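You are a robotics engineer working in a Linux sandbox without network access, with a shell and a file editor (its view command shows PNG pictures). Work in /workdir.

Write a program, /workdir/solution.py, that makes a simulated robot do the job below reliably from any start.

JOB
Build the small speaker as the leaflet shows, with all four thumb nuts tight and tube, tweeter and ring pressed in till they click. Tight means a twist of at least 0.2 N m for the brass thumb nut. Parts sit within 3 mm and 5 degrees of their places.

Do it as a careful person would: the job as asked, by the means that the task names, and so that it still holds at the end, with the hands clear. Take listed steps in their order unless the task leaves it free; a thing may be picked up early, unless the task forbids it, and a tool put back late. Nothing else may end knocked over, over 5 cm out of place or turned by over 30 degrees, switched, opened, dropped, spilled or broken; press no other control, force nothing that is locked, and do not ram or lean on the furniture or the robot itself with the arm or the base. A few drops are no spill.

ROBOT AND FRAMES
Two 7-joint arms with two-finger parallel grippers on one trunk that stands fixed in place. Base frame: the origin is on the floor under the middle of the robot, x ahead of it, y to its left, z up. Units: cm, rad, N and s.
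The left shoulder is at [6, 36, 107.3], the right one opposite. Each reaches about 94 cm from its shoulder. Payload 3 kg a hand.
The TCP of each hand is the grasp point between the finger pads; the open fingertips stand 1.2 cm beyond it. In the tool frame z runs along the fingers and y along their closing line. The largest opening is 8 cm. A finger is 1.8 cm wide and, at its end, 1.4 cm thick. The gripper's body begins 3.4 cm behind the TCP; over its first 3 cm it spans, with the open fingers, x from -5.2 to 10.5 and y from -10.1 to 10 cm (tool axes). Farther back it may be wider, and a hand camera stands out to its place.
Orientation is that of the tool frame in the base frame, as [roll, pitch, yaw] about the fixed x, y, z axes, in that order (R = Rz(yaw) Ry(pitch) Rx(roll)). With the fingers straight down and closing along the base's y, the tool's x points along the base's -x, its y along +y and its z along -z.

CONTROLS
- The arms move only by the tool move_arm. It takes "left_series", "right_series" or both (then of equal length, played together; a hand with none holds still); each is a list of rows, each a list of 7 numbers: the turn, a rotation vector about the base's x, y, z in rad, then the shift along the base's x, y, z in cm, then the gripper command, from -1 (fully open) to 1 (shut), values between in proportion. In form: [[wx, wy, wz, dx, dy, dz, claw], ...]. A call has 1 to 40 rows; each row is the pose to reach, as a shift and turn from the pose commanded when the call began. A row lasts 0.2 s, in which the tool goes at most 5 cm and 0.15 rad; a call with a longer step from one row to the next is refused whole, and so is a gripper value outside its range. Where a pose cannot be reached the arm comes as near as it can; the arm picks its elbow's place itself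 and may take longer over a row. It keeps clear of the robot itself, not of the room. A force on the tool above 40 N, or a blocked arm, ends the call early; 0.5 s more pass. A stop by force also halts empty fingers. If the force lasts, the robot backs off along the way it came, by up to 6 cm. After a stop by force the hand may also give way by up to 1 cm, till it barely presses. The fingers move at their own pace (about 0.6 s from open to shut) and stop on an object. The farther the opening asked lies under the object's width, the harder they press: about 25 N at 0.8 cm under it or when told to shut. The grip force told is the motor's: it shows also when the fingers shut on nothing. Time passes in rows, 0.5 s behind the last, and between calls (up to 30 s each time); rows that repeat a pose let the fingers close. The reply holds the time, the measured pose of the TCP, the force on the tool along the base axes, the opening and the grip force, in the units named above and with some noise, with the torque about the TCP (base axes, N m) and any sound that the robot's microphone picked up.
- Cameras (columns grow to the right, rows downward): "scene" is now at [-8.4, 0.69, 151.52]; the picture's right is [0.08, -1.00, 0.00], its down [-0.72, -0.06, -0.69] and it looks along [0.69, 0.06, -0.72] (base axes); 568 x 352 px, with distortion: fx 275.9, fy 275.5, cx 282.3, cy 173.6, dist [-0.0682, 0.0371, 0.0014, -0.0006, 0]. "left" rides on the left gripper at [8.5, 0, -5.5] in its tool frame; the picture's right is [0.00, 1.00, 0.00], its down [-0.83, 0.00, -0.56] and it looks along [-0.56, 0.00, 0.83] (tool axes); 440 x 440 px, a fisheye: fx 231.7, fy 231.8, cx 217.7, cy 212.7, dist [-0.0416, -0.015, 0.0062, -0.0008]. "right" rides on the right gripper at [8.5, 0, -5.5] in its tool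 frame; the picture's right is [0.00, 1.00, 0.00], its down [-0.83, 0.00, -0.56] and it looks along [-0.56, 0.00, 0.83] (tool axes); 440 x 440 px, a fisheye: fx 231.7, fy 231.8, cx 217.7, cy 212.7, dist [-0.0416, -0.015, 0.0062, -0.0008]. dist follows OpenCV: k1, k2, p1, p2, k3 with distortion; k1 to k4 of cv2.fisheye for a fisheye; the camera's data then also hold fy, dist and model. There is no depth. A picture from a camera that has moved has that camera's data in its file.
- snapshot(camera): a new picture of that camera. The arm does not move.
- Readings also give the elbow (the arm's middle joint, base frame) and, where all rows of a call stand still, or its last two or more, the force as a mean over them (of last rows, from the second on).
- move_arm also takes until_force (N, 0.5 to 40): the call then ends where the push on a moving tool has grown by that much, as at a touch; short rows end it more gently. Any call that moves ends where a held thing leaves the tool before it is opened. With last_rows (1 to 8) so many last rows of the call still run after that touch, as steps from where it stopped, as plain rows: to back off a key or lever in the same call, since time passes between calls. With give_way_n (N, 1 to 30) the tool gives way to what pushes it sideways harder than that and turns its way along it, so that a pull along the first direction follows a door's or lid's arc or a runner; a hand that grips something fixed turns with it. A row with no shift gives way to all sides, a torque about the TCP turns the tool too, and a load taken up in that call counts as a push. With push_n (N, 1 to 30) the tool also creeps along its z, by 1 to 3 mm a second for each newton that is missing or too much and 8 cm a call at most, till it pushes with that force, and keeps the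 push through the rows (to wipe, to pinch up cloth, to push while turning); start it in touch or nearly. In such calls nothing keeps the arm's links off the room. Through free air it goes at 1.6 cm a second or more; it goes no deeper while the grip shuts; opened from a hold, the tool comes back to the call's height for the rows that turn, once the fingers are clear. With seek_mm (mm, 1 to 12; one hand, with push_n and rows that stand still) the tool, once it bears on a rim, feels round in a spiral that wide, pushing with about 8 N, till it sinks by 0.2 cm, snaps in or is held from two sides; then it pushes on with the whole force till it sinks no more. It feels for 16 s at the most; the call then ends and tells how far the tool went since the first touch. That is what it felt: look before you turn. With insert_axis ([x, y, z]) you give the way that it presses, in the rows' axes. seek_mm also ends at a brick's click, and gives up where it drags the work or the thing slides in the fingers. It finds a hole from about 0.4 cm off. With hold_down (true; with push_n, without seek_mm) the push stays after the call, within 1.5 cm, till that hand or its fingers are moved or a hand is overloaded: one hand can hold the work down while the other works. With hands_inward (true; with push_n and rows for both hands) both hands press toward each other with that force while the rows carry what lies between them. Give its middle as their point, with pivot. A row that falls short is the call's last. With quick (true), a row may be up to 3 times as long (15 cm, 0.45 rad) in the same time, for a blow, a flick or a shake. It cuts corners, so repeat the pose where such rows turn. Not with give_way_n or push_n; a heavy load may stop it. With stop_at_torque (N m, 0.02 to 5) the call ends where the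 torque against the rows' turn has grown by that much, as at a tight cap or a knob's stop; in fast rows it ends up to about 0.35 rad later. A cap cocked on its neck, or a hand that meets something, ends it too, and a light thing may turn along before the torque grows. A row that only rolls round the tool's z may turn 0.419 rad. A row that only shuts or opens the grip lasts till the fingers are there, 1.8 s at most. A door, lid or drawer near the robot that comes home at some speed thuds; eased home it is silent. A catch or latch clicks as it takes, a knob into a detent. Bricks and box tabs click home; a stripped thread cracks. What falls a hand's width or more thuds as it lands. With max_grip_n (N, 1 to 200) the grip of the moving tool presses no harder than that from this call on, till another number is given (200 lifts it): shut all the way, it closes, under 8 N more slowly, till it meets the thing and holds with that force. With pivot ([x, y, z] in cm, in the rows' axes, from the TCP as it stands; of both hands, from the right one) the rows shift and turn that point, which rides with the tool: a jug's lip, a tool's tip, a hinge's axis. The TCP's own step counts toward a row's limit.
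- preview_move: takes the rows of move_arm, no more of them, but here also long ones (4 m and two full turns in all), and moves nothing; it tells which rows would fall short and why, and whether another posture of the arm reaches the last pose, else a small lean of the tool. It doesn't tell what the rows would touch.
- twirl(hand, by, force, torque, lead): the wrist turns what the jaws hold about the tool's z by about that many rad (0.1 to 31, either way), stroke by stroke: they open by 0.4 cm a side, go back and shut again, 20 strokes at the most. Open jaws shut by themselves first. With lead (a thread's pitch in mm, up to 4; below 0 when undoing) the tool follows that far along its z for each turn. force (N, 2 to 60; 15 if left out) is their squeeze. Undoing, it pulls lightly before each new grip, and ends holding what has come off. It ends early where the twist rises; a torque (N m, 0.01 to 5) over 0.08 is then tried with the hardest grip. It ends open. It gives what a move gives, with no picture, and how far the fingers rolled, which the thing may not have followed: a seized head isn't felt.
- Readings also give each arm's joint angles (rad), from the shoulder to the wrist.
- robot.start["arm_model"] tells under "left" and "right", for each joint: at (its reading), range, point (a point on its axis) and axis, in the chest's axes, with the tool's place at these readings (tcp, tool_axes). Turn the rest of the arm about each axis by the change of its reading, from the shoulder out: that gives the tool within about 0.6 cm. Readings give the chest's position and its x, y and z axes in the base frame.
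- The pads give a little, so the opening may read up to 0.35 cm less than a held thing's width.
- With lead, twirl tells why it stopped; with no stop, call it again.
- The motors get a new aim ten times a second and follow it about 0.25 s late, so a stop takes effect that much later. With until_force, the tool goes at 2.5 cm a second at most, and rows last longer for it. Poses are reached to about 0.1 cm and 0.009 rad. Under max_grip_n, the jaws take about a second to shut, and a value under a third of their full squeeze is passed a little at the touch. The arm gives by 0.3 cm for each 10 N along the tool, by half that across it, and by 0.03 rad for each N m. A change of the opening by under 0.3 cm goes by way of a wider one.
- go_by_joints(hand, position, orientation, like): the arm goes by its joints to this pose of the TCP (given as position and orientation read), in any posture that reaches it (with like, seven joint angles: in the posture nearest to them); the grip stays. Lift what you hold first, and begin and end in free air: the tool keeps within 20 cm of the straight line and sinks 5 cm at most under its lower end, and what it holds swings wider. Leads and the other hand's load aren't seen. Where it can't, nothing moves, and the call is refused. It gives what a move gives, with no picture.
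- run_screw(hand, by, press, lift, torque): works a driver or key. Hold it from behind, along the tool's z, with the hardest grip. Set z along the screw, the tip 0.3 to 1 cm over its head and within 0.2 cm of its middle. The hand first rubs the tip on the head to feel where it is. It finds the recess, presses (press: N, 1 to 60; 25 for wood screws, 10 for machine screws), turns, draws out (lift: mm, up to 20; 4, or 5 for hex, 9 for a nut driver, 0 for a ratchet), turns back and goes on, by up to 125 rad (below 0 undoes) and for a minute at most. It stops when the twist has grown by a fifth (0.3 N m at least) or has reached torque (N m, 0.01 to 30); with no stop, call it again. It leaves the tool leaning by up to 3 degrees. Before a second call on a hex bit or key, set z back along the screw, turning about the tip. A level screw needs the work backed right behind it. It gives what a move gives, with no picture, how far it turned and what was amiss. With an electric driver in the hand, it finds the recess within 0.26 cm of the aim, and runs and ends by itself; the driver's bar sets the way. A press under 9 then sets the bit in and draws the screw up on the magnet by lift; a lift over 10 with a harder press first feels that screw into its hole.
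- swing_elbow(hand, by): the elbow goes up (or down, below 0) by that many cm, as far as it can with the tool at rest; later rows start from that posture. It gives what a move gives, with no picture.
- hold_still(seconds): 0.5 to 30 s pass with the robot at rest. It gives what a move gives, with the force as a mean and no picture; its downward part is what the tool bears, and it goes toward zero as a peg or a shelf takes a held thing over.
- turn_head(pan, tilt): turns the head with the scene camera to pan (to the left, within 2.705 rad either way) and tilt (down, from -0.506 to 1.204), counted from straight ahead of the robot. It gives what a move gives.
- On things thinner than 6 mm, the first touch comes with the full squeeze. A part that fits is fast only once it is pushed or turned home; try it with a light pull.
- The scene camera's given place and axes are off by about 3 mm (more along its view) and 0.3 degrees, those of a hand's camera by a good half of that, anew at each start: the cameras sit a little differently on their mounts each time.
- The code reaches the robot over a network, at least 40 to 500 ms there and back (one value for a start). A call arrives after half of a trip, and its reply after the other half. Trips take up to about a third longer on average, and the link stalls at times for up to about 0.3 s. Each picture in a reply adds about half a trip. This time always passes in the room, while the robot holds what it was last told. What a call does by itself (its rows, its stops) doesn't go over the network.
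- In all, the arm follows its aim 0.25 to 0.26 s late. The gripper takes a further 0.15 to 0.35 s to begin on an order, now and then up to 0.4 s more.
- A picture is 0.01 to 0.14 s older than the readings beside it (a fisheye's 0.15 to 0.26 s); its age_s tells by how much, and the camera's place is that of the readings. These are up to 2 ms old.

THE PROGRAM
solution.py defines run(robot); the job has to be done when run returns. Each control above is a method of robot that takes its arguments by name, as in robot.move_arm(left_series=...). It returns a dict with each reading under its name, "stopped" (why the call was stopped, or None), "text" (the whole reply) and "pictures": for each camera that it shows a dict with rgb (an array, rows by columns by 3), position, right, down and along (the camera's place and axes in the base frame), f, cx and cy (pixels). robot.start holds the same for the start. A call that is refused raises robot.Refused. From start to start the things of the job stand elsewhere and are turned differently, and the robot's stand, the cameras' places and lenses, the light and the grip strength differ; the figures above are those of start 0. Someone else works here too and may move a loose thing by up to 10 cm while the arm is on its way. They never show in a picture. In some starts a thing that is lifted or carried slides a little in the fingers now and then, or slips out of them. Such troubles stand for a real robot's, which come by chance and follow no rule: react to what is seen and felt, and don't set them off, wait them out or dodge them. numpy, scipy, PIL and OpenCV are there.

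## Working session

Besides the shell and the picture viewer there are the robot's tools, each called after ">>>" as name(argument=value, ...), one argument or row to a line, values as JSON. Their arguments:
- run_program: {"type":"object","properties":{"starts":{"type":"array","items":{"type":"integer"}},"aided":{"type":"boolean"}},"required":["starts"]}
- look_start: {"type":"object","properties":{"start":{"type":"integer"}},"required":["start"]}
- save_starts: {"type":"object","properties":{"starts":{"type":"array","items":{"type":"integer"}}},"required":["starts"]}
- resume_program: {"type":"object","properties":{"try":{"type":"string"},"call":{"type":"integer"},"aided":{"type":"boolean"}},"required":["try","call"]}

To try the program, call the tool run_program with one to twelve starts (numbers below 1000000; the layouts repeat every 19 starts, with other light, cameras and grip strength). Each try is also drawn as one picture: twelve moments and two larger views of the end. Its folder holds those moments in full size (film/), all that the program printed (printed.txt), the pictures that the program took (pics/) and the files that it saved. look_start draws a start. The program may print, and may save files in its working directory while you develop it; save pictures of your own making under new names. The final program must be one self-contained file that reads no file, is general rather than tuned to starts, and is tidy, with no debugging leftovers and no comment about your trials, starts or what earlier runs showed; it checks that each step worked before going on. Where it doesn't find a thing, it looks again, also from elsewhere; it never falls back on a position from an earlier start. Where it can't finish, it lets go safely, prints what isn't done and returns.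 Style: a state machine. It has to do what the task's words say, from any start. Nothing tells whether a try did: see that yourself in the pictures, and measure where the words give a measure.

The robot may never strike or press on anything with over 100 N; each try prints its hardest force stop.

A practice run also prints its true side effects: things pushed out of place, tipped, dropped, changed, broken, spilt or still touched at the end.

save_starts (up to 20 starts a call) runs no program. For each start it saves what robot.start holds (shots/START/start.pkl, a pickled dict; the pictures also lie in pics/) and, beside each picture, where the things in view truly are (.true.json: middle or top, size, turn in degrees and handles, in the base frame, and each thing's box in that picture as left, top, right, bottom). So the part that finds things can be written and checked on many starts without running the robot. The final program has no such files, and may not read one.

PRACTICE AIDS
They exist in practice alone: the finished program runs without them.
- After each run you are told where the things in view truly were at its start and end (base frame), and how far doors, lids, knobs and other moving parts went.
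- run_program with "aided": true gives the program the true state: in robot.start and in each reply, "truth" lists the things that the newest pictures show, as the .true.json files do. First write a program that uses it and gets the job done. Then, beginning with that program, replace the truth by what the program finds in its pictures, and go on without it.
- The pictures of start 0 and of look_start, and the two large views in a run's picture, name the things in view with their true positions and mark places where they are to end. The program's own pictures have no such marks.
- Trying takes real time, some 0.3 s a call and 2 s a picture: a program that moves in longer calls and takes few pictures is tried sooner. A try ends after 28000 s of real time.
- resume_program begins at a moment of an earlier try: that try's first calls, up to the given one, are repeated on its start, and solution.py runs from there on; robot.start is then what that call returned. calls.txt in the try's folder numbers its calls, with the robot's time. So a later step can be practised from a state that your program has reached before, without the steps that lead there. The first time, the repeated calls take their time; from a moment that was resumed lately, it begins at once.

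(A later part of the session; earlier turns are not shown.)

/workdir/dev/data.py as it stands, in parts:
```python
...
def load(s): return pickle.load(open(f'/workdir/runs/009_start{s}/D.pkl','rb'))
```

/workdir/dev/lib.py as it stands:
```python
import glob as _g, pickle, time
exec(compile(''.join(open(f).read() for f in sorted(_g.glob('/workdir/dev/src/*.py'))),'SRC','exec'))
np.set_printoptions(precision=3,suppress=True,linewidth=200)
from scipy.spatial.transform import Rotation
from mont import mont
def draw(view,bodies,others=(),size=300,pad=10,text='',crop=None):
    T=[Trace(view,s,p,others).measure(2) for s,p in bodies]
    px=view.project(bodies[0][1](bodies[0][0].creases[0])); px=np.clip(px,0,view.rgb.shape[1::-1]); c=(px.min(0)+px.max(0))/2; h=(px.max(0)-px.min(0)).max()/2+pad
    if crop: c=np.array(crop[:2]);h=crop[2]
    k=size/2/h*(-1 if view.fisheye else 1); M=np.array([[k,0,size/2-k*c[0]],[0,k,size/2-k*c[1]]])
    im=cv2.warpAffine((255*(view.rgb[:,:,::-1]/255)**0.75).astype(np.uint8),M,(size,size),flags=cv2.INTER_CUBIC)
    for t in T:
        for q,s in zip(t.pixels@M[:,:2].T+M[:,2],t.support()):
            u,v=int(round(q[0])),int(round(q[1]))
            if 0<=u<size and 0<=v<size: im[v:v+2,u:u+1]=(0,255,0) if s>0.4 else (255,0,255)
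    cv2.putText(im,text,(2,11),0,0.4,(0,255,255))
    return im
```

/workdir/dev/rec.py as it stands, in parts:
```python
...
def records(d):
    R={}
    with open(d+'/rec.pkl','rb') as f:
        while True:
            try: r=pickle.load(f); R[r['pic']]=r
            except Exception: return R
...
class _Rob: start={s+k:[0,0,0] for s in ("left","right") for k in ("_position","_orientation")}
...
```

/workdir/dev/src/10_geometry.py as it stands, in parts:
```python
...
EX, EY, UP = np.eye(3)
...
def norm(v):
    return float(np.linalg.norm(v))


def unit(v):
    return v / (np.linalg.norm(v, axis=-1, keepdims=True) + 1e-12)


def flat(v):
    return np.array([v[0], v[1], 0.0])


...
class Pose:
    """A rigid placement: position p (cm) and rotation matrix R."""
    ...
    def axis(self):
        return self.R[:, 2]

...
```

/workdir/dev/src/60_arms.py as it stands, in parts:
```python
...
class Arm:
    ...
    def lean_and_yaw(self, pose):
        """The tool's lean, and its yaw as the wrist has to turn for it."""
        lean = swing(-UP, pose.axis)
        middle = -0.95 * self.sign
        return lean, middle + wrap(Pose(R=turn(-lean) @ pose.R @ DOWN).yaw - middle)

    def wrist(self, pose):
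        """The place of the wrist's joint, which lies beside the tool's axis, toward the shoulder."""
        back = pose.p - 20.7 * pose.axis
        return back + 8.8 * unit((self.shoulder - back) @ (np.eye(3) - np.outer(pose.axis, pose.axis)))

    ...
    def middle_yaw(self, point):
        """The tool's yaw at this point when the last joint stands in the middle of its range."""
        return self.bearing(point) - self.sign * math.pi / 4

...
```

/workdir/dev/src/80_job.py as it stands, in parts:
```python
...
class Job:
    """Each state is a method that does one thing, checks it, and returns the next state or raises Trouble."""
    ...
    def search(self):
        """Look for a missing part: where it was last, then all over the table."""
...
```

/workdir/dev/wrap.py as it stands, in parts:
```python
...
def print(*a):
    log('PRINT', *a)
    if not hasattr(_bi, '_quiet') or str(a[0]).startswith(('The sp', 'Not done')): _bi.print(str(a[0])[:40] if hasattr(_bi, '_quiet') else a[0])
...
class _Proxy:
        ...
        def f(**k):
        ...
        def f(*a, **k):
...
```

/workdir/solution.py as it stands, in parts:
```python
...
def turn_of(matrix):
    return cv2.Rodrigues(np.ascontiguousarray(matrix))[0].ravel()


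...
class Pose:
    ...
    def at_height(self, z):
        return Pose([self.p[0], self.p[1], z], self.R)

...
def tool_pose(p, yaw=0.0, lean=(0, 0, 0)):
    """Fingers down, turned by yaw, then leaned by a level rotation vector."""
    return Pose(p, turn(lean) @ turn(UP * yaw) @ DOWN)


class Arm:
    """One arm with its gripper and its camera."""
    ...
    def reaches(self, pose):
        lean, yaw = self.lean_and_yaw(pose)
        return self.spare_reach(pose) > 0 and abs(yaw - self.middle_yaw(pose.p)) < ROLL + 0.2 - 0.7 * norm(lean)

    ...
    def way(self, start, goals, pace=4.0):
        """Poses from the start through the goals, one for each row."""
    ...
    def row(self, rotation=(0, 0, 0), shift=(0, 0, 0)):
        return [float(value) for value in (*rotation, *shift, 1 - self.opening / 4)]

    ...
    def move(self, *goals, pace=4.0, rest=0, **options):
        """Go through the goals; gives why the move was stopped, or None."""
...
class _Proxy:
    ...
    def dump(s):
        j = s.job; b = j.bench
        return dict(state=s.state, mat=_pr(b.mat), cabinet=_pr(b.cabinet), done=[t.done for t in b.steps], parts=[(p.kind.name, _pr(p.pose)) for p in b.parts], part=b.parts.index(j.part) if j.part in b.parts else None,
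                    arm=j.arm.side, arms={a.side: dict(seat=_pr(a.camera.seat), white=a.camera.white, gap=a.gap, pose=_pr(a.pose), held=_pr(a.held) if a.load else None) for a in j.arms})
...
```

View /workdir/runs/026_start29/film/11_1305s.png

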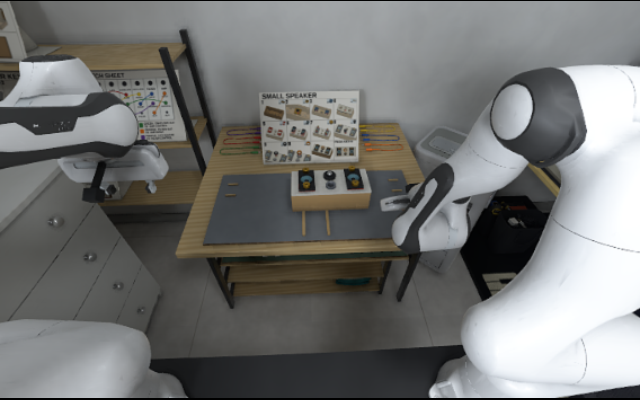

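```bash
cd /workdir; cat dev/mk.sh; grep -n "fell short" -B3 runs/026_start25/log.txt runs/026_start31/log.txt | sed -E 's/ +/ /g' | cut -c1-230; grep -l "fell short" runs/02*/log.txt; python - <<'E'
import pickle
s=pickle.load(open('/workdir/shots/0/start.pkl','rb'))
m=s['arm_model']['right']
print(m.keys() if isinstance(m,dict) else m)
for k,v in m.items(): print(k,v)
E
```

```text
#!/bin/bash
# experiment build: mk.sh script.py
cd /workdir/dev; cat src/[1-6]*.py xlib.py $1 > ../solution.py
runs/026_start25/log.txt-704-== pick [left rear nut] t953 cpu86
runs/026_start25/log.txt-705- 436 t955 move_ l[2][-0.01 -0.04 0. 0.35 -0.07 -1.94 -0.06] -> [54.33 22.64 77.73] F[ 0.9 -1. -0.5] T0.02 gap4.30/0 j7 0.50 
runs/026_start25/log.txt-706- 437 t956 move_ l[6][-0. -0. -0. 0.79 -0.13 -2.78 -0.06] until_force=4 -> [55.01 22.61 75.99] F[0.4 0.1 0.1] T-0.02 gap4.30/0 j7 0.10 
runs/026_start25/log.txt:707:PRINT left rear nut: the arm fell short of its goal
--
runs/026_start31/log.txt-225- 131 t301 move_ l[20][-1.04 -1.04 1.31 -5.52 0.42 2.12 1. ] -> [64.29 33.27 80.24] F[ 0. 0.4 -1.3] T0.02 gap5.77/24 j7 0.36 
runs/026_start31/log.txt-226- 132 t302 move_ l[3][-0. -0. 0. 0. -0. -1.33 1. ] until_force=4 -> [64.28 33.22 79.3 ] F[ 0.2 -0.4 -0.3] T0.01 gap5.77/24 j7 0.12 
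runs/026_start31/log.txt-227- 133 t303 move_ l[7][-0. -0. 0. 0. 0. -2.05 1. ] until_force=3 -> [64.33 33.21 78.75] F[ 0.6 0.1 -1. ] T-0.03 gap5.77/24 j7 0.12 
runs/026_start31/log.txt:228:PRINT board: the arm fell short of its goal
runs/021_start13/log.txt
runs/026_start25/log.txt
runs/026_start29/log.txt
runs/026_start31/log.txt
dict_keys(['at', 'range', 'point', 'axis', 'slides', 'tcp', 'tool_axes'])
at [0.55606, -0.27716, 0.15167, 2.33071, 0.04695, 1.08559, 0.68068]
range [[-2.86234, 2.86234], [-1.72788, 1.72788], [-2.86234, 2.86234], [0.10472, 3.03687], [-2.86234, 2.86234], [-0.57596, 3.12414], [-3.64774, 2.07694]]
point [[6.0, -36.0, 0.0], [6.0, -36.0, 0.0], [-1.34, -40.56, 30.39], [4.66, -35.36, 32.63], [33.81, -11.28, 22.0], [33.81, -11.28, 22.0], [40.65, -5.75, 11.3]]
axis [[0.0, 0.0, 1.0], [-0.5279, 0.8493, 0.0], [-0.2323, -0.1444, 0.9619], [-0.6452, 0.7629, -0.0413], [0.6876, 0.5563, -0.4666], [-0.6289, 0.7775, 0.0002], [-0.0003, 0.0, -1.0]]
slides [False, False, False, False, False, False, False]
tcp [40.65, -5.75, 1.3]
tool_axes [[-1.0, 0.0004, 0.0003], [0.0004, 1.0, 0.0], [-0.0003, 0.0, -1.0]]
```

```bash
cd /workdir; grep -E "PRINT|grasp|sight |load |part |==" runs/026_start31/log.txt | sed -E 's/ +/ /g' | awk '/FORCED/{c=1} c' | cut -c1-150 | head -70; echo; grep -E "PRINT|grasp|sight |load |part |==" runs/026_start28/log.txt | sed -E 's/ +/ /g' | awk '/FORCED/{c=1} c' | cut -c1-150 | head -14
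```

```text
PRINT FORCED board
PRINT board: the board slipped out of the fingers
== recover [board] t124 cpu15
== choose [board] t127 cpu15
== search [board] t127 cpu15
 part board [73.85 24.94 75.82] yaw-66 tilt164.2
 part pad [69.21 22.65 73.69] yaw157 tilt2.9
 part pad [ 75.65 -16.44 73.77] yaw0 tilt4.1
 part baffle [63.98 2.29 74.44] yaw-0 tilt0.0
 part gasket [82.43 34.75 74.46] yaw180 tilt0.3
 part gasket [ 82.46 -30.23 74.5 ] yaw-180 tilt0.4
 part woofer [82.96 23.83 73.78] yaw3 tilt0.9
 part woofer [ 86.28 -20.72 73.81] yaw89 tilt0.2
 part nut [57.24 44.31 72.74] yaw0 tilt4.1
 part nut [ 62.32 -22.53 73.67] yaw0 tilt8.8
 part nut [60.39 36.44 73.65] yaw0 tilt5.2
 part nut [ 55.45 -26.33 73.1 ] yaw-31 tilt20.5
 part tube [78.02 44.79 72.79] yaw-0 tilt1.2
 part tweeter [ 63.45 -39.14 72.89] yaw0 tilt6.5
 part ring [ 70.53 -40.98 72.87] yaw0 tilt8.3
== choose [board] t133 cpu17
 grasp left [73.38 24.71 76.34] lean,yaw 0.32 -0.61 -2.8 open 6.6 direct False cost 20.32 board SHIFT [ 4.48 -4.52 -0. ] BLOCK ['pad']
 grasp right [ 75.44 -16.63 76.63] lean,yaw 0.26 -0.07 1.58 open 7.6 direct False cost 3.62 pad
== locate [board] t133 cpu22
 sight True pad [ 75.55 -16.4 73.77] yaw1 tilt0.0 ERR [-0.05 0. 0.01] tilt 0 dyaw -0
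 grasp right [ 75.55 -16.5 76.66] lean,yaw 0.13 0.0 1.59 open 7.6 direct False cost 3.57 pad
== pick [board] t152 cpu23
== set_down [board] t160 cpu23
 load pad [ 75.51 -16.37 75.84] yaw1 tilt0.0 ERR [-0.08 0.03 -0.03] tilt 0 dyaw 0 held [0.14 0.02 2.79] [-0.13 0. -0.99]
== choose [board] t170 cpu24
 grasp left [73.38 24.71 76.34] lean,yaw 0.32 -0.61 -2.8 open 6.6 direct False cost 17.32 board SHIFT [ 4.48 -4.52 -0. ] BLOCK []
== slide_cabinet [board] t170 cpu26
== choose [board] t187 cpu26
 grasp left [73.36 24.77 76.35] lean,yaw 0.23 -0.63 -2.83 open 7.6 direct False cost 17.10 board
== locate [board] t187 cpu29
 sight True board [73.86 24.89 75.86] yaw-66 tilt164.2 ERR [ 0.01 -0.08 -0.02] tilt 164 dyaw -2
 grasp left [73.37 24.72 76.39] lean,yaw 0.23 -0.63 -2.83 open 7.6 direct False cost 16.90 board
== pick [board] t204 cpu33
== set_down [board] t215 cpu33
 load board [73.95 24.86 77.89] yaw-71 tilt161.7 ERR [-0.02 -0.03 0.02] tilt 164 dyaw -2 held [0.28 0.09 0.76] [-0.78 -0.19 0.6 ]
== choose [board] t226 cpu34
 grasp left [69.4 32.49 78.05] lean,yaw 0.39 -0.64 -1.66 open 4.4 direct False cost 6.32 board
== locate [board] t226 cpu35
 sight True board [70.56 35.31 75.6 ] yaw69 tilt180.0 ERR [ 0.06 -0.09 -0.01] tilt 180 dyaw 0
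 grasp left [70.76 35.83 76.07] lean,yaw -0.73 0.28 1.21 open 7.8 direct False cost 16.22 board
 sight True board [70.54 35.3 75.6 ] yaw69 tilt180.0 ERR [ 0.04 -0.1 -0.01] tilt 180 dyaw 0
 grasp left [70.74 35.83 76.07] lean,yaw -0.73 0.28 1.21 open 7.8 direct False cost 16.02 board
== pick [board] t247 cpu40
== set_down [board] t256 cpu40
 load board [70.51 35.36 77.53] yaw69 tilt179.8 ERR [-0.09 -0.04 -0.08] tilt 180 dyaw 0 held [0.02 0.04 0.79] [-0.71 -0. 0.71]
== choose [board] t267 cpu41
 grasp left [67.98 33.3 77.17] lean,yaw -0.0 0.63 0.0 open 4.4 direct False cost 6.39 board
== locate [board] t267 cpu43
 sight True board [69.76 33.25 75.6 ] yaw-180 tilt180.0 ERR [-0.04 -0.05 -0.02] tilt 180 dyaw 0
 grasp left [69.76 32.77 76.13] lean,yaw 0.65 0.0 -1.57 open 7.6 direct False cost 16.79 board
 sight True board [69.78 33.26 75.6 ] yaw-180 tilt180.0 ERR [-0.02 -0.04 -0.02] tilt 180 dyaw 0
 grasp left [69.78 32.77 76.13] lean,yaw 0.65 0.0 -1.57 open 7.6 direct False cost 16.59 board
== pick [board] t285 cpu48
== set_down [board] t295 cpu48
 load board [69.83 33.28 77.57] yaw-180 tilt179.9 ERR [ 0.03 -0.02 -0.04] tilt 180 dyaw 0 held [0.09 0.03 0.64] [-0.61 -0. 0.79]
PRINT board: the arm fell short of its goal
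== recover [board] t303 cpu49
== set_down [board] t306 cpu49
 load board [64.6 33.26 82.87] yaw-90 tilt103.8 ERR [-0.01 0.06 -0.05] tilt 104 dyaw 1 held [0.08 0.04 0.65] [-0.61 -0. 0.79]
== choose [board] t316 cpu49
 grasp left [68.43 33.3 77.24] lean,yaw 0.76 0.44 -1.05 open 7.6 direct False cost 7.04 board
== locate [board] t316 cpu51
 sight True board [69.64 31.13 75.6 ] yaw-150 tilt180.0 ERR [-0.06 -0.07 -0.01] tilt 180 dyaw 0
 grasp left [69.15 30.85 76.07] lean,yaw 0.39 -0.68 -2.62 open 7.8 direct False cost 16.35 board
 sight True board [69.65 31.12 75.6 ] yaw-150 tilt180.0 ERR [-0.05 -0.08 -0.01] tilt 180 dyaw 0

PRINT FORCED board
PRINT board: the board slipped out of the fingers
== recover [board] t114 cpu28
== choose [board] t116 cpu28
== search [board] t116 cpu28
 part board [70.42 -2.55 76.86] yaw-66 tilt179.2
 part pad [48.51 11.64 73.65] yaw69 tilt1.8
 part pad [ 61.84 -27.54 73.67] yaw109 tilt3.5
 part baffle [53.99 -7.65 74.49] yaw-0 tilt0.0
 part gasket [72.44 24.76 74.54] yaw180 tilt0.1
 part gasket [ 72.46 -40.22 74.49] yaw-0 tilt0.3
 part woofer [ 76.63 -31.08 73.86] yaw161 tilt0.5
 part woofer [82.31 22.74 73.78] yaw89 tilt0.1
 part nut [52.78 34.74 72.86] yaw0 tilt3.4
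```

```bash
cd /workdir; grep -n "BOARD" -A4 dev/src/20_solids.py | head -30; sed -n '/^class Kind/,/^def /p' dev/src/50_search.py; for f in runs/02[1-6]*/log.txt; do awk -v f=$f '/FORCED/{fo=NR} /slipped out/{ if (NR-fo>3 || !fo) print f, $0, "|", substr(prev,1,400)} {prev=$0}' $f; done | sed -E 's/ +/ /g; s/runs.//; s/.log.txt PRINT//; s/slipped out of the fingers//; s/ F\[.*//' | cut -c1-170
```

```text
155:BOARD = Solid(
156-    block(OCHRE, 2.9, 3.0, 0, 0.14), *[rod(AIR, 0.24, 0, 0.14, 0, y) for y in (PEG_Y, -PEG_Y)],
157-    *[block(YELLOW, 0.45, 1.25, 0.14, 0.96, x) for x in (2.2, -2.2)],
158-    rod(BLACK, 1.3, 0.14, 0.3), rod(COPPER, 1.2, 0.3, 1.7), rod(BLACK, 1.3, 1.7, 1.83))
159-PAD = Solid(block(BLUE, 2.85, 2.38, 0, 2.47), step=0.3, rounding=0.27, gamma=1.2)
class Kind:
    """A kind of part: its shape, its telling colour, how it is gripped and how it can lie.

    Its holds are (width, height, spins) of the proper grip, then of spare ones that serve to set it upright."""

    def __init__(self, name, solid, colour, width, grip_z, lies=None, entry=0.0, period=math.pi, spare=()):
        self.name = name
        self.solid = solid
        self.colour = colour
        self.width = width
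        self.grip = Pose(UP * grip_z, DOWN)
        self.holds = [(width, grip_z, LENGTHWISE if lies else ANY_SPIN), *spare]
        self.entry = entry
        self.period = period
        self.round = lies is None
        spins = [turn(UP * a) for a in np.radians(np.arange(0, 360, 30 if self.round else 15))]
        self.upright = spins[:1 if self.round else round(12 * period / math.pi)]
        if self.round:
            lies = [EY * math.radians(a) for a in (22, 44, 66, 88, 112, 145)]
        self.fallen = [spin @ turn(lie) for lie in lies for spin in spins]
        if colour not in (RED, BLUE, WHITE):
            self.fallen += [spin @ turn(EY * math.pi) for spin in self.upright]


def face_points(view, solid, pose, others, count):
021_start13 baffle: the baffle  | 117 t244 move_ l[9][-0.01 -0.01 0.01 13.29 -2.98 9.73 1. ] -> [60.4 0.65 87.73]
021_start13 right gasket: the gasket  | 150 t309 move_ r[10][-0. -0. 0. -5.26 20.98 9.7 1. ] -> [72.36 -9.09 87.47]
025_start1 right woofer: the woofer  | 252 t555 move_ r[11][-0. 0. 0. 14.91 15.31 10.57 1. ] -> [ 68.18 -25.89 89.71]
025_start10 right woofer: the woofer  | 244 t442 move_ r[3][ 0. -0. 0. -0.02 0.02 1.85 1. ] -> [ 61.87 -30.17 80.09]
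025_start10 right front nut: the nut  | 342 t658 move_ l[25][-1.17 0.12 2.61 11.87 13.76 11.26 1. ] -> [ 56.47 -25.67 81.08]
025_start10 right rear nut: the nut  | 386 t736 move_ r[22][-0.03 0.01 2.81 6.87 -0.08 0.52 1. ] -> [ 68.7 -13.09 89.06]
025_start13 board: the board  | 48 t119 move_ l[3][ 0. -0. -0. 0.02 -0.02 2.01 1. ] -> [60.3 31.45 78.07]
025_start13 right front nut: the nut  | 399 t832 move_ r[7][ 0. -0. -0.82 -1.86 -5.7 -3.71 1. ] -> [ 58.9 -28.22 77.36]
026_start24 left woofer: the woofer  | 266 t594 move_ l[10][ 0.01 -0. 0.01 -6.86 -17.4 10.54 1. ] -> [77.39 5.96 90.51]
026_start35 left rear nut: the nut  | 449 t923 move_ l[15][ 0.01 0.03 0.21 -28.08 3.39 -0.33 1. ] -> [59.01 27.66 76.98]
026_start39 left woofer: the woofer  | 220 t446 move_ l[7][ -0. 0. 0.27 -15.01 6.82 -0.43 1. ] -> [71.38 21.63 80.51]
026_start39 left woofer: the woofer  | 234 t472 move_ l[3][-0. 0. -0. 0.02 -0.01 2.01 1. ] -> [83.81 16.65 80.57]
026_start39 right woofer: the woofer  | 282 t561 move_ r[3][-0. 0. 0. -0.05 -0.02 2.1 1. ] -> [ 86.34 -30.55 80.72]
```

```bash
cd /workdir; cat > dev/xC.py <<'E'

def run(robot):
    import pickle
    readings = {**robot.start, "clicks": 0}
    arms = [Arm(robot, readings, s) for s in ("right", "left")]
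    for arm in arms[::-1]:
        arm.move(arm.pose.at_height(max(arm.pose.p[2], 100)), arm.rest)
    rng = np.random.default_rng(int(robot.start['pictures']['scene']['f']*1000)); out = []
    while len(out) < 450:
        arm = arms[len(out) % 2]
        a = rng.uniform(0, 6.28); l = rng.uniform(0.1, 0.95)
        pose = tool_pose([rng.uniform(46, 88), arm.sign * rng.uniform(-15, 50), 76], rng.uniform(-3.14, 3.14), np.array([math.cos(a), math.sin(a), 0]) * l)
        if not arm.reaches(pose): continue
        poses = arm.way(arm.aim, [pose.at_height(90), pose]); poses = poses[::-1][::4][::-1]
        rows = [arm.row(turn_of(p.R @ arm.aim.R.T), p.p - arm.aim.p) for p in poses]
        try: r = robot.preview_move(**{arm.side + '_series': rows})
        except robot.Refused as e: r = dict(text='REF ' + str(e))
        out.append((arm.side, pose.p, pose.R, len(rows), {k: v for k, v in r.items() if k != 'pictures'}))
    pickle.dump(out, open('prev.pkl', 'wb'))
E
cat dev/src/[1-6]*.py dev/xC.py > solution.py
```

```text
(no output)
```

>>> run_program(
  starts=[9,4],
  aided=true,
)

```text
start 9: the program ran to its end; ended at 149 s after 452 calls; force stops 0; side effects: none; picture: runs/027_start9/film.png
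truly, at the start (base frame, cm): open speaker cabinet middle [71.5, -7.7, 79.3], turned -90.0 degrees; crossover board middle [57.9, 22.9, 74.7], turned 95.0 degrees; speaker baffle middle [54.0, -7.7, 74.9], turned -90.0 degrees; damping pad middle [48.5, 11.6, 75.0], turned 159.0 degrees; fibre gasket middle [72.5, 24.8, 74.6], turned -90.0 degrees; small woofer middle [82.3, 22.8, 76.0], turned 179.0 degrees; damping pad middle [61.8, -27.6, 75.0], turned 19.0 degrees; fibre gasket middle [72.5, -40.2, 74.6], turned -90.0 degrees; small woofer middle [76.7, -31.0, 76.0], turned -109.0 degrees; brass thumb nut middle [63.7, 34.6, 73.7], turned 30.0 degrees; brass thumb nut middle [52.8, 34.7, 73.7], turned 131.0 degrees; brass thumb nut middle [59.2, -39.4, 74.5], turned 80.0 degrees; brass thumb nut middle [48.0, -31.4, 74.5], turned 149.0 degrees; dome tweeter middle [63.4, -49.6, 74.8], turned 15.0 degrees; waveguide ring middle [47.8, -42.0, 74.4], turned -84.0 degrees; bass tube middle [60.8, 12.6, 76.0], turned 147.0 degrees
truly, at the end (base frame, cm): open speaker cabinet middle [71.5, -7.7, 79.3], turned -90.0 degrees; crossover board middle [57.9, 22.9, 74.7], turned 95.0 degrees; speaker baffle middle [54.0, -7.7, 74.9], turned -90.0 degrees; damping pad middle [48.5, 11.6, 75.0], turned 159.0 degrees; fibre gasket middle [72.5, 24.8, 74.6], turned -90.0 degrees; small woofer middle [82.3, 22.8, 76.0], turned 179.0 degrees; damping pad middle [61.8, -27.6, 75.0], turned 19.0 degrees; fibre gasket middle [72.5, -40.2, 74.6], turned -90.0 degrees; small woofer middle [76.7, -31.0, 76.0], turned -109.0 degrees; brass thumb nut middle [63.7, 34.6, 73.7], turned 30.0 degrees; brass thumb nut middle [52.8, 34.7, 73.7], turned 131.0 degrees; brass thumb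 nut middle [59.2, -39.4, 74.5], turned 80.0 degrees; brass thumb nut middle [48.0, -31.4, 74.5], turned 149.0 degrees; dome tweeter middle [63.4, -49.6, 74.8], turned 15.0 degrees; waveguide ring middle [47.8, -42.0, 74.4], turned -84.0 degrees; bass tube middle [60.8, 12.6, 76.0], turned 147.0 degrees

start 4: the program ran to its end; ended at 117 s after 452 calls; force stops 0; side effects: none; picture: runs/027_start4/film.png
truly, at the start (base frame, cm): open speaker cabinet middle [76.5, 2.3, 79.3], turned -90.0 degrees; crossover board middle [65.2, 42.9, 74.4], turned 159.0 degrees; speaker baffle middle [59.0, 2.3, 74.9], turned -90.0 degrees; damping pad middle [63.6, 30.4, 75.0], turned -29.0 degrees; fibre gasket middle [77.5, 34.8, 74.6], turned -90.0 degrees; small woofer middle [76.1, 25.1, 76.0], turned 95.0 degrees; damping pad middle [65.0, -19.2, 75.0], turned -86.0 degrees; fibre gasket middle [77.5, -30.2, 74.6], turned -90.0 degrees; small woofer middle [78.0, -19.2, 76.0], turned -93.0 degrees; brass thumb nut middle [50.0, 24.4, 73.7], turned 82.0 degrees; brass thumb nut middle [52.1, 44.5, 73.7], turned 7.0 degrees; brass thumb nut middle [50.1, -16.8, 74.2], turned 82.0 degrees; brass thumb nut middle [55.6, -39.8, 73.7], turned -51.0 degrees; dome tweeter middle [62.6, -27.0, 75.6], turned -107.0 degrees; waveguide ring middle [63.4, -36.5, 74.3], turned 18.0 degrees; bass tube middle [52.5, 35.0, 76.0], turned -78.0 degrees
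truly, at the end (base frame, cm): open speaker cabinet middle [76.5, 2.3, 79.3], turned -90.0 degrees; crossover board middle [65.2, 42.9, 74.4], turned 159.0 degrees; speaker baffle middle [59.0, 2.3, 74.9], turned -90.0 degrees; damping pad middle [63.6, 30.4, 75.0], turned -29.0 degrees; fibre gasket middle [77.5, 34.8, 74.6], turned -90.0 degrees; small woofer middle [76.1, 25.1, 76.0], turned 95.0 degrees; damping pad middle [65.0, -19.2, 75.0], turned -86.0 degrees; fibre gasket middle [77.5, -30.2, 74.6], turned -90.0 degrees; small woofer middle [78.0, -19.2, 76.0], turned -93.0 degrees; brass thumb nut middle [50.0, 24.4, 73.7], turned 82.0 degrees; brass thumb nut middle [52.1, 44.5, 73.7], turned 7.0 degrees; brass thumb nut middle [50.1, -16.8, 74.2], turned 82.0 degrees; brass thumb nut middle [55.6, -39.8, 73.7], turned -51.0 degrees; dome tweeter middle [62.6, -27.0, 75.6], turned -107.0 degrees; waveguide ring middle [63.4, -36.5, 74.3], turned 18.0 degrees; bass tube middle [52.5, 35.0, 76.0], turned -78.0 degrees
```

```bash
cd /workdir/dev; cat > t_prev.py <<'E'
from rec import *
import collections
O=sum([pickle.load(open(f'/workdir/runs/027_start{s}/prev.pkl','rb')) for s in (9,4)],[])
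c=collections.Counter(re.sub(r'-?[\d.]+','#',o[4]['text'])[-260:] for o in O)
for k,v in c.most_common(8): print(v,repr(k))
print(O[0][4].keys())
E
python t_prev.py
```

```text
842 'every row is in reach'
19 'left hand would fall short: row #, # (row #: joint # at its end (# is at the shoulder); short by # cm and # rad; another posture of the arm reaches the last pose)'
16 'right hand would fall short: row #, # (row #: joint # at its end (# is at the shoulder); short by # cm and # rad; another posture of the arm reaches the last pose)'
12 'left hand would fall short: row #, # (row #: joint #, # at its end (# is at the shoulder); short by # cm and # rad; another posture of the arm reaches the last pose)'
3 'left hand would fall short: row #, #, # (row #: joint # at its end (# is at the shoulder); short by # cm and # rad; another posture of the arm reaches the last pose)'
2 'right hand would fall short: row #, # (row #: joint #, # at its end (# is at the shoulder); short by # cm and # rad; another posture of the arm reaches the last pose)'
2 'left hand would fall short: row #, #, # (row #: joint #, # at its end (# is at the shoulder); short by # cm and # rad; another posture of the arm reaches the last pose)'
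2 'left hand would fall short: row # (row #: joint # at its end (# is at the shoulder); short by # cm and # rad; no clear posture reaches the last pose from here; it does with the tool turned by [#, #, #] rad about the base axes)'
dict_keys(['stopped', 'text', 'every row is in reach', 'truth'])
```

```bash
cd /workdir/dev; cat >> t_prev.py <<'E'
j=Job(_Rob()); A={a.side:a for a in j.arms}
rows=[]
for side,p,R,n,r in O:
    a=A[side]; pose=Pose(p,R); line=a.wrist(pose)-a.shoulder; d=norm(line)
    fore=math.atan2(-line[2],norm(flat(line)))+math.acos((d*d+39.27**2-32.66**2)/(2*39.27*d))+0.21
    u=unit(flat(line)); tool=math.atan2(-pose.axis[2],pose.axis@u); sidew=pose.axis@np.cross(UP,u)*a.sign
    l,yaw=a.lean_and_yaw(pose)
    m=re.search(r'joint ([\d, ]+) at.*short by ([\d.]+) cm and ([\d.]+)',r['text'])
    rows.append((tool-fore,sidew,(yaw-a.middle_yaw(p))*a.sign,norm(l),d,m.groups() if m else (r['text'][:90] if 'every' not in r['text'] else '')))
rows.sort(key=lambda r:r[0])
b=np.array([r[0] for r in rows]); f=np.array([bool(r[5]) for r in rows])
for lo in np.arange(-1.4,0.7,0.1): 
    m=(b>=lo)&(b<lo+.1); print('%.1f %d/%d'%(lo,f[m].sum(),m.sum()),end='; ')
print()
for r in rows:
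    if r[5] and r[0]>-0.55: print(np.round(r[:5],2),r[5])
E
python t_prev.py | tail -n +10
```

```text
Traceback (most recent call last):
  File "/workdir/dev/t_prev.py", line 7, in <module>
    j=Job(_Rob()); A={a.side:a for a in j.arms}
          ^^^^
NameError: name '_Rob' is not defined
```

```bash
cd /workdir/dev; sed -i 's/^import collections/import collections; from rec import _Rob/' t_prev.py; python t_prev.py | tail -n +10
```

```text
-1.4 0/0; -1.3 1/1; -1.2 0/2; -1.1 1/2; -1.0 0/5; -0.9 0/5; -0.8 0/12; -0.7 0/13; -0.6 0/20; -0.5 0/18; -0.4 0/21; -0.3 2/30; -0.2 1/28; -0.1 4/41; 0.0 4/37; 0.1 6/48; 0.2 4/55; 0.3 6/50; 0.4 4/72; 0.5 2/62; 0.6 3/48; 
[-0.29  0.27 -1.8   0.87 63.35] ('7', '0.6', '0.401')
[-0.24 -0.55 -1.98  0.9  60.19] ('7', '0.3', '0.209')
[-0.16  0.22 -2.24  0.48 47.64] ('7', '0.3', '0.314')
[-0.07 -0.19 -1.92  0.8  67.83] ('7', '0.8', '0.489')
[-0.05  0.39 -2.07  0.64 56.64] ('7', '0.7', '0.576')
[-0.03 -0.13 -2.31  0.36 48.29] ('7', '0.7', '0.628')
[-0.02 -0.6  -2.11  0.77 55.87] ('7', '0.3', '0.244')
[ 0.07  0.3  -1.9   0.35 43.38] ('7', '0.7', '0.716')
[ 0.07  0.43 -1.8   0.53 51.09] ('7', '1.0', '0.82')
[ 0.09  0.18 -1.83  0.32 49.29] ('7', '0.8', '0.768')
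[ 0.1  -0.08 -2.32  0.32 52.05] ('7', '0.3', '0.262')
[ 0.11  0.24 -2.34  0.32 47.44] ('7', '0.4', '0.332')
[ 0.15  0.01 -2.4   0.24 50.39] ('7', '0.7', '0.611')
[ 0.15  0.48 -1.96  0.57 54.08] ('7', '0.9', '0.733')
[ 0.16  0.22 -2.38  0.23 39.92] ('2, 7', '0.2', '0.227')
[ 0.18  0.23 -2.22  0.23 34.97] ('2, 7', '0.3', '0.384')
[ 0.18  0.52 -1.75  0.6  54.78] ('7', '1.3', '0.908')
[ 0.23 -0.31 -1.92  0.43 57.64] ('7', '1.0', '0.698')
[ 0.24  0.06 -2.52  0.18 50.13] ('7', '0.5', '0.559')
[ 0.26  0.38 -2.01  0.59 65.49] ('7', '1.2', '0.785')
[ 0.28  0.63 -2.    0.71 56.94] ('2, 7', '1.0', '0.785')
[ 0.32 -0.2  -2.39  0.2  45.39] ('7', '0.1', '0.14')
[ 0.32 -0.21 -2.06  0.24 51.57] ('7', '0.7', '0.524')
[ 0.35 -0.01 -2.12  0.3  61.85] ('7', '0.8', '0.628')
[ 0.35 -0.21 -2.34  0.26 55.23] ('7', '0.3', '0.297')
[ 0.37  0.1  -2.12  0.12 50.14] ('7', '0.5', '0.541')
[ 0.38  0.06 -1.74  0.11 53.04] ('7', '1.3', '0.925')
[ 0.41  0.55 -1.9   0.6  59.04] ('2, 7', '1.2', '0.89')
[ 0.42 -0.21 -1.94  0.25 57.09] ('7', '1.0', '0.75')
[ 0.46  0.02 -2.06  0.13 43.06] ('2, 7', '0.6', '0.489')
[ 0.49  0.57 -2.21  0.61 53.12] ('2, 7', '0.6', '0.628')
[ 0.52 -0.22 -2.08  0.29 63.52] ('7', '1.0', '0.716')
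[ 0.57  0.17 -2.51  0.17 54.1 ] ('2, 7', '0.8', '0.611')
[ 0.65 -0.36 -2.32  0.43 48.95] ('7', '0.2', '0.209')
[ 0.68 -0.02 -2.06  0.31 44.67] ('2, 7', '0.5', '0.471')
[ 0.69  0.08 -2.21  0.1  58.56] ('7', '0.7', '0.559')
[ 0.72 -0.44 -2.19  0.54 49.56] ('7', '0.2', '0.314')
[ 0.73 -0.22 -2.34  0.23 63.05] ('7', '0.6', '0.471')
[ 0.75  0.25 -2.08  0.27 60.25] ('2, 7', '0.9', '0.733')
[ 0.8   0.11 -2.47  0.21 70.07] ('7', '0.7', '0.524')
[ 0.81 -0.39 -1.78  0.42 60.53] ('7', '1.2', '0.96')
[ 0.84  0.08 -2.37  0.11 63.64] ('7', '0.6', '0.489')
[ 0.89 -0.12 -2.42  0.17 64.09] ('7', '1.0', '0.785')
[ 0.89  0.33 -2.04  0.35 65.42] ('2, 7', '1.2', '0.855')
[ 0.93  0.39 -2.28  0.45 62.79] ('2, 7', '0.8', '0.611')
[ 0.99  0.36 -2.32  0.44 63.35] ('2, 7', '0.7', '0.576')
[ 1.   -0.19 -2.01  0.2  69.26] ('7', '1.5', '0.977')
[ 1.03 -0.08 -2.45  0.27 63.49] ('7', '0.4', '0.384')
[ 1.1  -0.08 -2.3   0.43 59.59] ('2, 7', '0.4', '0.384')
[ 1.25 -0.21 -1.98  0.43 66.51] ('7', '1.1', '0.873')
[ 1.26 -0.2  -1.84  0.43 66.62] ('7', '1.3', '0.995')
[ 1.27 -0.11 -2.35  0.32 69.12] ('7', '0.7', '0.628')
[ 1.27  0.03 -2.07  0.43 65.62] ('2, 7', '1.4', '1.03')
[ 1.38 -0.03 -2.38  0.29 71.01] ('2, 7', '1.2', '0.89')
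[ 1.54 -0.12 -1.69  0.61 68.46] ('2, 7', '1.5', '1.082')
[ 1.65  0.12 -1.86  0.61 70.58] ('2, 7', '1.3', '0.977')
```

```bash
cd /workdir/dev; cat > t_bend.py <<'E'
from rec import *
from rec import _Rob
import glob
j=Job(_Rob()); A={a.side:a for a in j.arms}
out=[]
for d in sorted(glob.glob('/workdir/runs/02[56]_*')):
    for pic,r in records(d).items():
        a=A[r['arm']]; pose=Pose(*r['arms'][a.side]['pose'])
        line=a.wrist(pose)-a.shoulder; D=norm(line)
        fore=math.atan2(-line[2],norm(flat(line)))+math.acos(min(1,(D*D+39.27**2-32.66**2)/(2*39.27*D)))+0.21
        u=unit(flat(line)); tool=math.atan2(-pose.axis[2],pose.axis@u)
        out.append((round(tool-fore,2),round(pose.axis@np.cross(UP,u),2),d[-11:],pic,r['state']))
out.sort()
for o in out[:28]: print(*o)
E
python t_bend.py; sed -n '/^class Terrain/,$p' src/70_bench.py
```

```text
-0.78 -0.08 026_start29 93 locate
-0.68 0.05 026_start31 58 locate
-0.57 0.05 026_start29 143 finish
-0.56 -0.22 025_start15 81 locate
-0.54 0.06 026_start25 98 locate
-0.52 -0.12 026_start22 80 locate
-0.48 0.04 026_start31 42 set_down
-0.47 0.01 026_start29 134 set_down
-0.45 -0.13 026_start26 90 locate
-0.45 -0.02 026_start29 135 set_down
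-0.45 0.06 026_start25 96 locate
-0.45 0.11 026_start24 89 set_down
-0.44 0.01 026_start29 138 set_down
-0.44 0.01 026_start29 142 set_down
-0.44 0.02 026_start29 136 set_down
-0.44 0.02 026_start29 140 set_down
-0.44 0.05 026_start29 137 set_down
-0.44 0.05 026_start29 141 set_down
-0.44 0.06 026_start29 139 set_down
-0.42 -0.03 026_start29 95 set_down
-0.42 0.08 /025_start5 72 set_down
-0.41 0.45 026_start31 46 set_down
-0.4 0.45 026_start31 66 set_down
-0.39 0.46 026_start31 45 locate
-0.38 0.47 026_start31 65 locate
-0.37 -0.03 026_start29 94 locate
-0.37 0.12 026_start24 88 locate
-0.34 -0.19 025_start15 80 locate
class Terrain:
    """The heights of the table and of the given bodies, on a grid in the frame of the mat."""

    CELL = 0.25
    HALF = np.array([50.0, 65.0])

    def __init__(self, mat, bodies):
        self.mat = mat
        x, y = np.meshgrid(*(np.arange(-h, h, self.CELL, np.float32) for h in self.HALF), indexing="ij")
        leaflet = np.clip((x - MAT.high[0] - 3.5) * 2, 0, 29) * (abs(y) < 24)
        heights = (mat.p[2] + MAT.low[2] + leaflet).astype(np.float32)
        for solid, pose in [(MAT, mat), *bodies]:
            cells = self._cells(pose(list(itertools.product(*zip(solid.low, solid.high)))))
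            patch = tuple(slice(c.min(), c.max() + 1) for c in cells)
            eye = pose(solid.middle) + UP * 500
            rays = unit(mat(np.c_[x[patch].ravel(), y[patch].ravel(), 0 * x[patch].ravel()]) - eye)
            tops = eye[2] + rays[:, 2] * solid.cast(pose.local(eye), rays @ pose.R)[0]
            heights[patch] = np.maximum(heights[patch], tops.reshape(x[patch].shape))
        self.maps = {0: heights}

    def _cells(self, points):
        places = np.clip(self.mat.local(points)[..., :2] + self.HALF, 0, 2 * self.HALF - self.CELL)
        return tuple(np.moveaxis(np.round(places / self.CELL).astype(int), -1, 0))

    def height(self, points, margin=0.0):
        """The highest ground within the margin of each point; with a margin below 0, the lowest."""
        cells = round(margin / self.CELL)
        if cells not in self.maps:
            disc = cv2.getStructuringElement(cv2.MORPH_ELLIPSE, (2 * abs(cells) + 1,) * 2)
            self.maps[cells] = (cv2.dilate if cells > 0 else cv2.erode)(self.maps[0], disc)
        return self.maps[cells][self._cells(points)]

    def room(self, points, margin):
        return (points[..., 2] - self.height(points, margin)).min(-1)

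    def grid(self, middle, half, cell):
        """Points on the ground about the middle."""
        runs = (np.arange(-h, h + cell / 2, cell) for h in np.broadcast_to(half, 2))
        points = middle + np.stack(np.meshgrid(*runs, [0.0], indexing="ij"), -1)[:, :, 0] @ self.mat.R.T
        points[..., 2] = self.height(points)
        return points


class Part:
    """A loose part; its pose is None while it has not been found."""

    def __init__(self, kind):
        self.kind = kind
        self.pose = None
        self.last_seen = None


class Step:
    """A step of the leaflet: a kind of part and its place in the cabinet's frame."""

    def __init__(self, name, x, y, z):
        self.kind = KINDS[name]
        self.place = Pose([x, y, z])
        self.done = False
        self.title = " ".join([["right", "left"][y > 0]] * (y != 0) + [["front", "rear"][x > 0]] * (name == "nut") + [name])

    def misfit(self, cabinet, pose):
        """How far a part at this pose is from its place: 1 at 3 mm or at 5 degrees."""
        off = (cabinet @ self.place).inverse() @ pose
        middle = self.kind.solid.middle
        angle = max(off.tilt, 0 if self.kind.round else abs(wrap(off.yaw, self.kind.period)))
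        return max(norm(off(middle) - middle) / 0.3, angle / math.radians(5))


def leaflet():
    bays = (BAY_Y, -BAY_Y)
    return [Step("board", 0, 0, 1.6), *[Step("pad", 0, y, FLOOR) for y in bays], Step("baffle", 0, 0, RIM),
            *[Step("gasket", 0, -y, 8.9) for y in bays], *[Step("woofer", 0, y, 5.83) for y in bays],
            *[Step("nut", -x, -y, 10.08) for x, y in STUDS], Step("tube", TUBE_X, 0, 5.3),
            Step("tweeter", TWEETER_X, 0, 7.3), Step("ring", TWEETER_X, 0, 9.82)]


CLOSED_CABINET = Solid(
    *CABINET.shapes[:2], *[(*shape[:4], shape[4] + RIM, shape[5] + RIM, *shape[6:]) for shape in BAFFLE.shapes[:5]],
    *[rod(STEEL, 0.3, RIM, STUD_TOP, x, y) for x, y in STUDS], step=0.4)
TABLE = np.array([24.0, 49.0])  # how far from the mat's middle parts are looked for
ON_GROUND = stiffness((1.0, 1.0, 0.001), (0.0001, 0.0001, 0.3))


class Bench:
    """The mat, the cabinet with what has been fitted, and the loose parts."""

    def __init__(self):
        self.mat = None
        self.cabinet = None
        self.steps = leaflet()
        self.parts = [Part(step.kind) for step in self.steps]

    def loose(self, name):
        return [part for part in self.parts if part.kind.name == name]

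    def part_for(self, step):
        """A part for this step: one at its place, else one still to be found, else the outermost on its side."""
        def rank(part):
            if not part.pose:
                return 1, 0
            spot = self.cabinet.local(part.pose.p)
            return 2 * (norm(flat(spot - step.place.p)) > 2), -spot[1] * step.place.p[1]

        return min(self.loose(step.kind.name), key=rank)

    @property
    def closed(self):
        return not self.loose("baffle")

    @property
    def housing(self):
        return CLOSED_CABINET if self.closed else CABINET

    @property
    def fittings(self):
        """(solid, place) of the fitted parts that show."""
        inside = (BOARD, PAD, BAFFLE) if self.closed else ()
        return [(step.kind.solid, step.place) for step in self.steps if step.done and step.kind.solid not in inside]

    def loose_bodies(self, *without):
        return [(part.kind.solid, part.pose) for part in self.parts if part.pose and part not in without]

    def bodies(self, *without):
        """(solid, pose) of the housing, of the fitted parts, and of the loose ones but for those given."""
        return ([(self.housing, self.cabinet)] + [(solid, self.cabinet @ place) for solid, place in self.fittings]
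                + self.loose_bodies(*without))

    def carries(self, part):
        """Whether the part lies in or on the cabinet."""
        return (abs(self.cabinet.local(part.pose(part.kind.solid.middle))) < CABINET.high)[:2].all()

    def terrain(self, *without):
        return Terrain(self.mat, self.bodies(*without))

    def find_from_afar(self, view):
        """Find the baffle by its two large holes, then the cabinet and the mat; False if they don't show."""
        found = []
        grey = view.rgb.min(2)
        for level in range(70, 220, 20):
            contours, tree = cv2.findContours((grey > level).astype(np.uint8), cv2.RETR_CCOMP, cv2.CHAIN_APPROX_NONE)
            holes = [(cv2.moments(c), tree[0, k, 3]) for k, c in enumerate(contours) if tree[0, k, 3] >= 0]
            holes = [(view.rays([m["m10"] / m["m00"], m["m01"] / m["m00"]]), k) for m, k in holes if 35 < m["m00"] < 500]
            for (a, j), (b, k) in itertools.combinations(holes, 2):
                a, b = a / -a[2], b / -b[2]
                depth = 2 * BAY_Y / norm(a - b)
                if j == k and 40 < depth < 120:
                    middle = view.pose.p + depth * (a + b) / 2 - UP * BAFFLE.high[2]
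                    pose = standing(middle, wrap(math.atan2(b[0] - a[0], a[1] - b[1]), math.pi))
                    pose = fit(BAFFLE, pose, [view], belief=LEVEL)
                    found.append((edge_support(BAFFLE, pose, [view]), pose))
        support, baffle = max(found, key=lambda pair: pair[0], default=(0, None))
        if support < 0.45:
            return False
        others = [(BAFFLE, baffle)]
        turns = [baffle.R @ turn(UP * a) for a in (-0.15, 0, 0.15)]
        for solid, behind in ((CABINET, (15, 21)), (MAT, (5, 12))):
            best = max(best_pose(solid, turns, baffle([x, y, solid.low[2] - MAT.high[2]]), [view], others, radius=5,
                                 heights=(0,), keep=1, belief=ON_GROUND, grain=0.7) for x in behind for y in (-6, 0, 6))
            if best.edges < 0.3:
                return False
            others.append((solid, best.pose))
        self.loose("baffle")[0].pose, self.cabinet, self.mat = (pose for _, pose in others)
        return True

    def settle(self, part, sighting, views):
        """The part's pose, laid flat on the ground below it where the pictures allow that."""
        solid, pose = part.kind.solid, sighting.pose
        if pose.tilt > 2.4 and part.kind.colour in (RED, BLUE):
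            pose = overturned(solid, pose)
        if 0.3 < pose.tilt < math.pi - 0.3:
            return pose
        R = pose.turned(swing(pose.axis, UP * np.sign(pose.axis[2]))).R
        ground = self.terrain(part)
        outline = resting(solid, R, flat(sighting.middle))(solid.creases[0])
        rise = ground.height(outline) - outline[:, 2]
        even = np.ptp(ground.height(outline)) < 0.1
        best, least = pose, sighting.score - abs(sighting.score) * (0.2 if even else 0.04)
        for z in {round(float(rise.max()), 2), round(float(ground.height(sighting.middle)), 2)}:
            lying = resting(solid, R, np.append(sighting.middle[:2], z))
            level = Sighting(solid, fit(solid, lying, views, self.bodies(part), ON_GROUND), views, self.bodies(part))
            if level.score > least:
                best, least = level.pose, level.score
        return best

    def hints(self, kind, views, middle, half, on_top):
        """Spots worth a closer look: beside the known things or, with on_top, also on the cabinet and the baffle."""
        bodies = self.bodies()
        small = [part.pose for part in self.parts if part.kind.solid is not BAFFLE]
        ground = Terrain(self.mat, [(solid, pose) for solid, pose in bodies if on_top and pose not in small])
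        grid = ground.grid(middle, half, 0.5)
        open_ground = np.ones(grid.shape[:2], bool)
        for solid, pose in bodies:
            if not on_top or pose in small or solid is kind.solid:
                open_ground &= (abs(pose.local(grid) - solid.middle) > solid.high - solid.middle + [0.4, 0.4, 2]).any(2)
        return blobs(kind, views, grid, open_ground, bodies)

    def find_parts(self, views, middle, half, kinds, on_top=False):
        """Look in the views for the missing parts of these kinds, up to half from the middle."""
        for kind in kinds:
            missing = [part for part in self.loose(kind.name) if not part.pose]
            if not missing:
                continue
            others, ground = self.bodies(), self.terrain()
            found = []
            for spot in self.hints(kind, views, middle, half, on_top)[:len(missing) + (3 if kind.colour in VIVID else 10)]:
                near = sorted((view for view in views if view.shows(spot[None] + UP, others)[0]),
                              key=lambda view: norm(view.pose.p - spot))
                if near and sum(sighting.good for sighting, _ in found) < len(missing):
                    sighting = identify(kind, spot, near[:3], others, thorough=False)
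                    outline = sighting.pose(kind.solid.creases[0])
                    borne = ground.room(outline, 1) < 1.5 and ground.room(outline, -1) > -1.5
                    if sighting.fair and borne and all(norm(sighting.middle - s.middle) > 0.8 * kind.width for s, _ in found):
                        found.append((sighting, sighting.edges + sighting.colour))
            for part, (sighting, _) in zip(missing, sorted(found, key=lambda pair: -pair[1])):
                part.pose = sighting.pose
```

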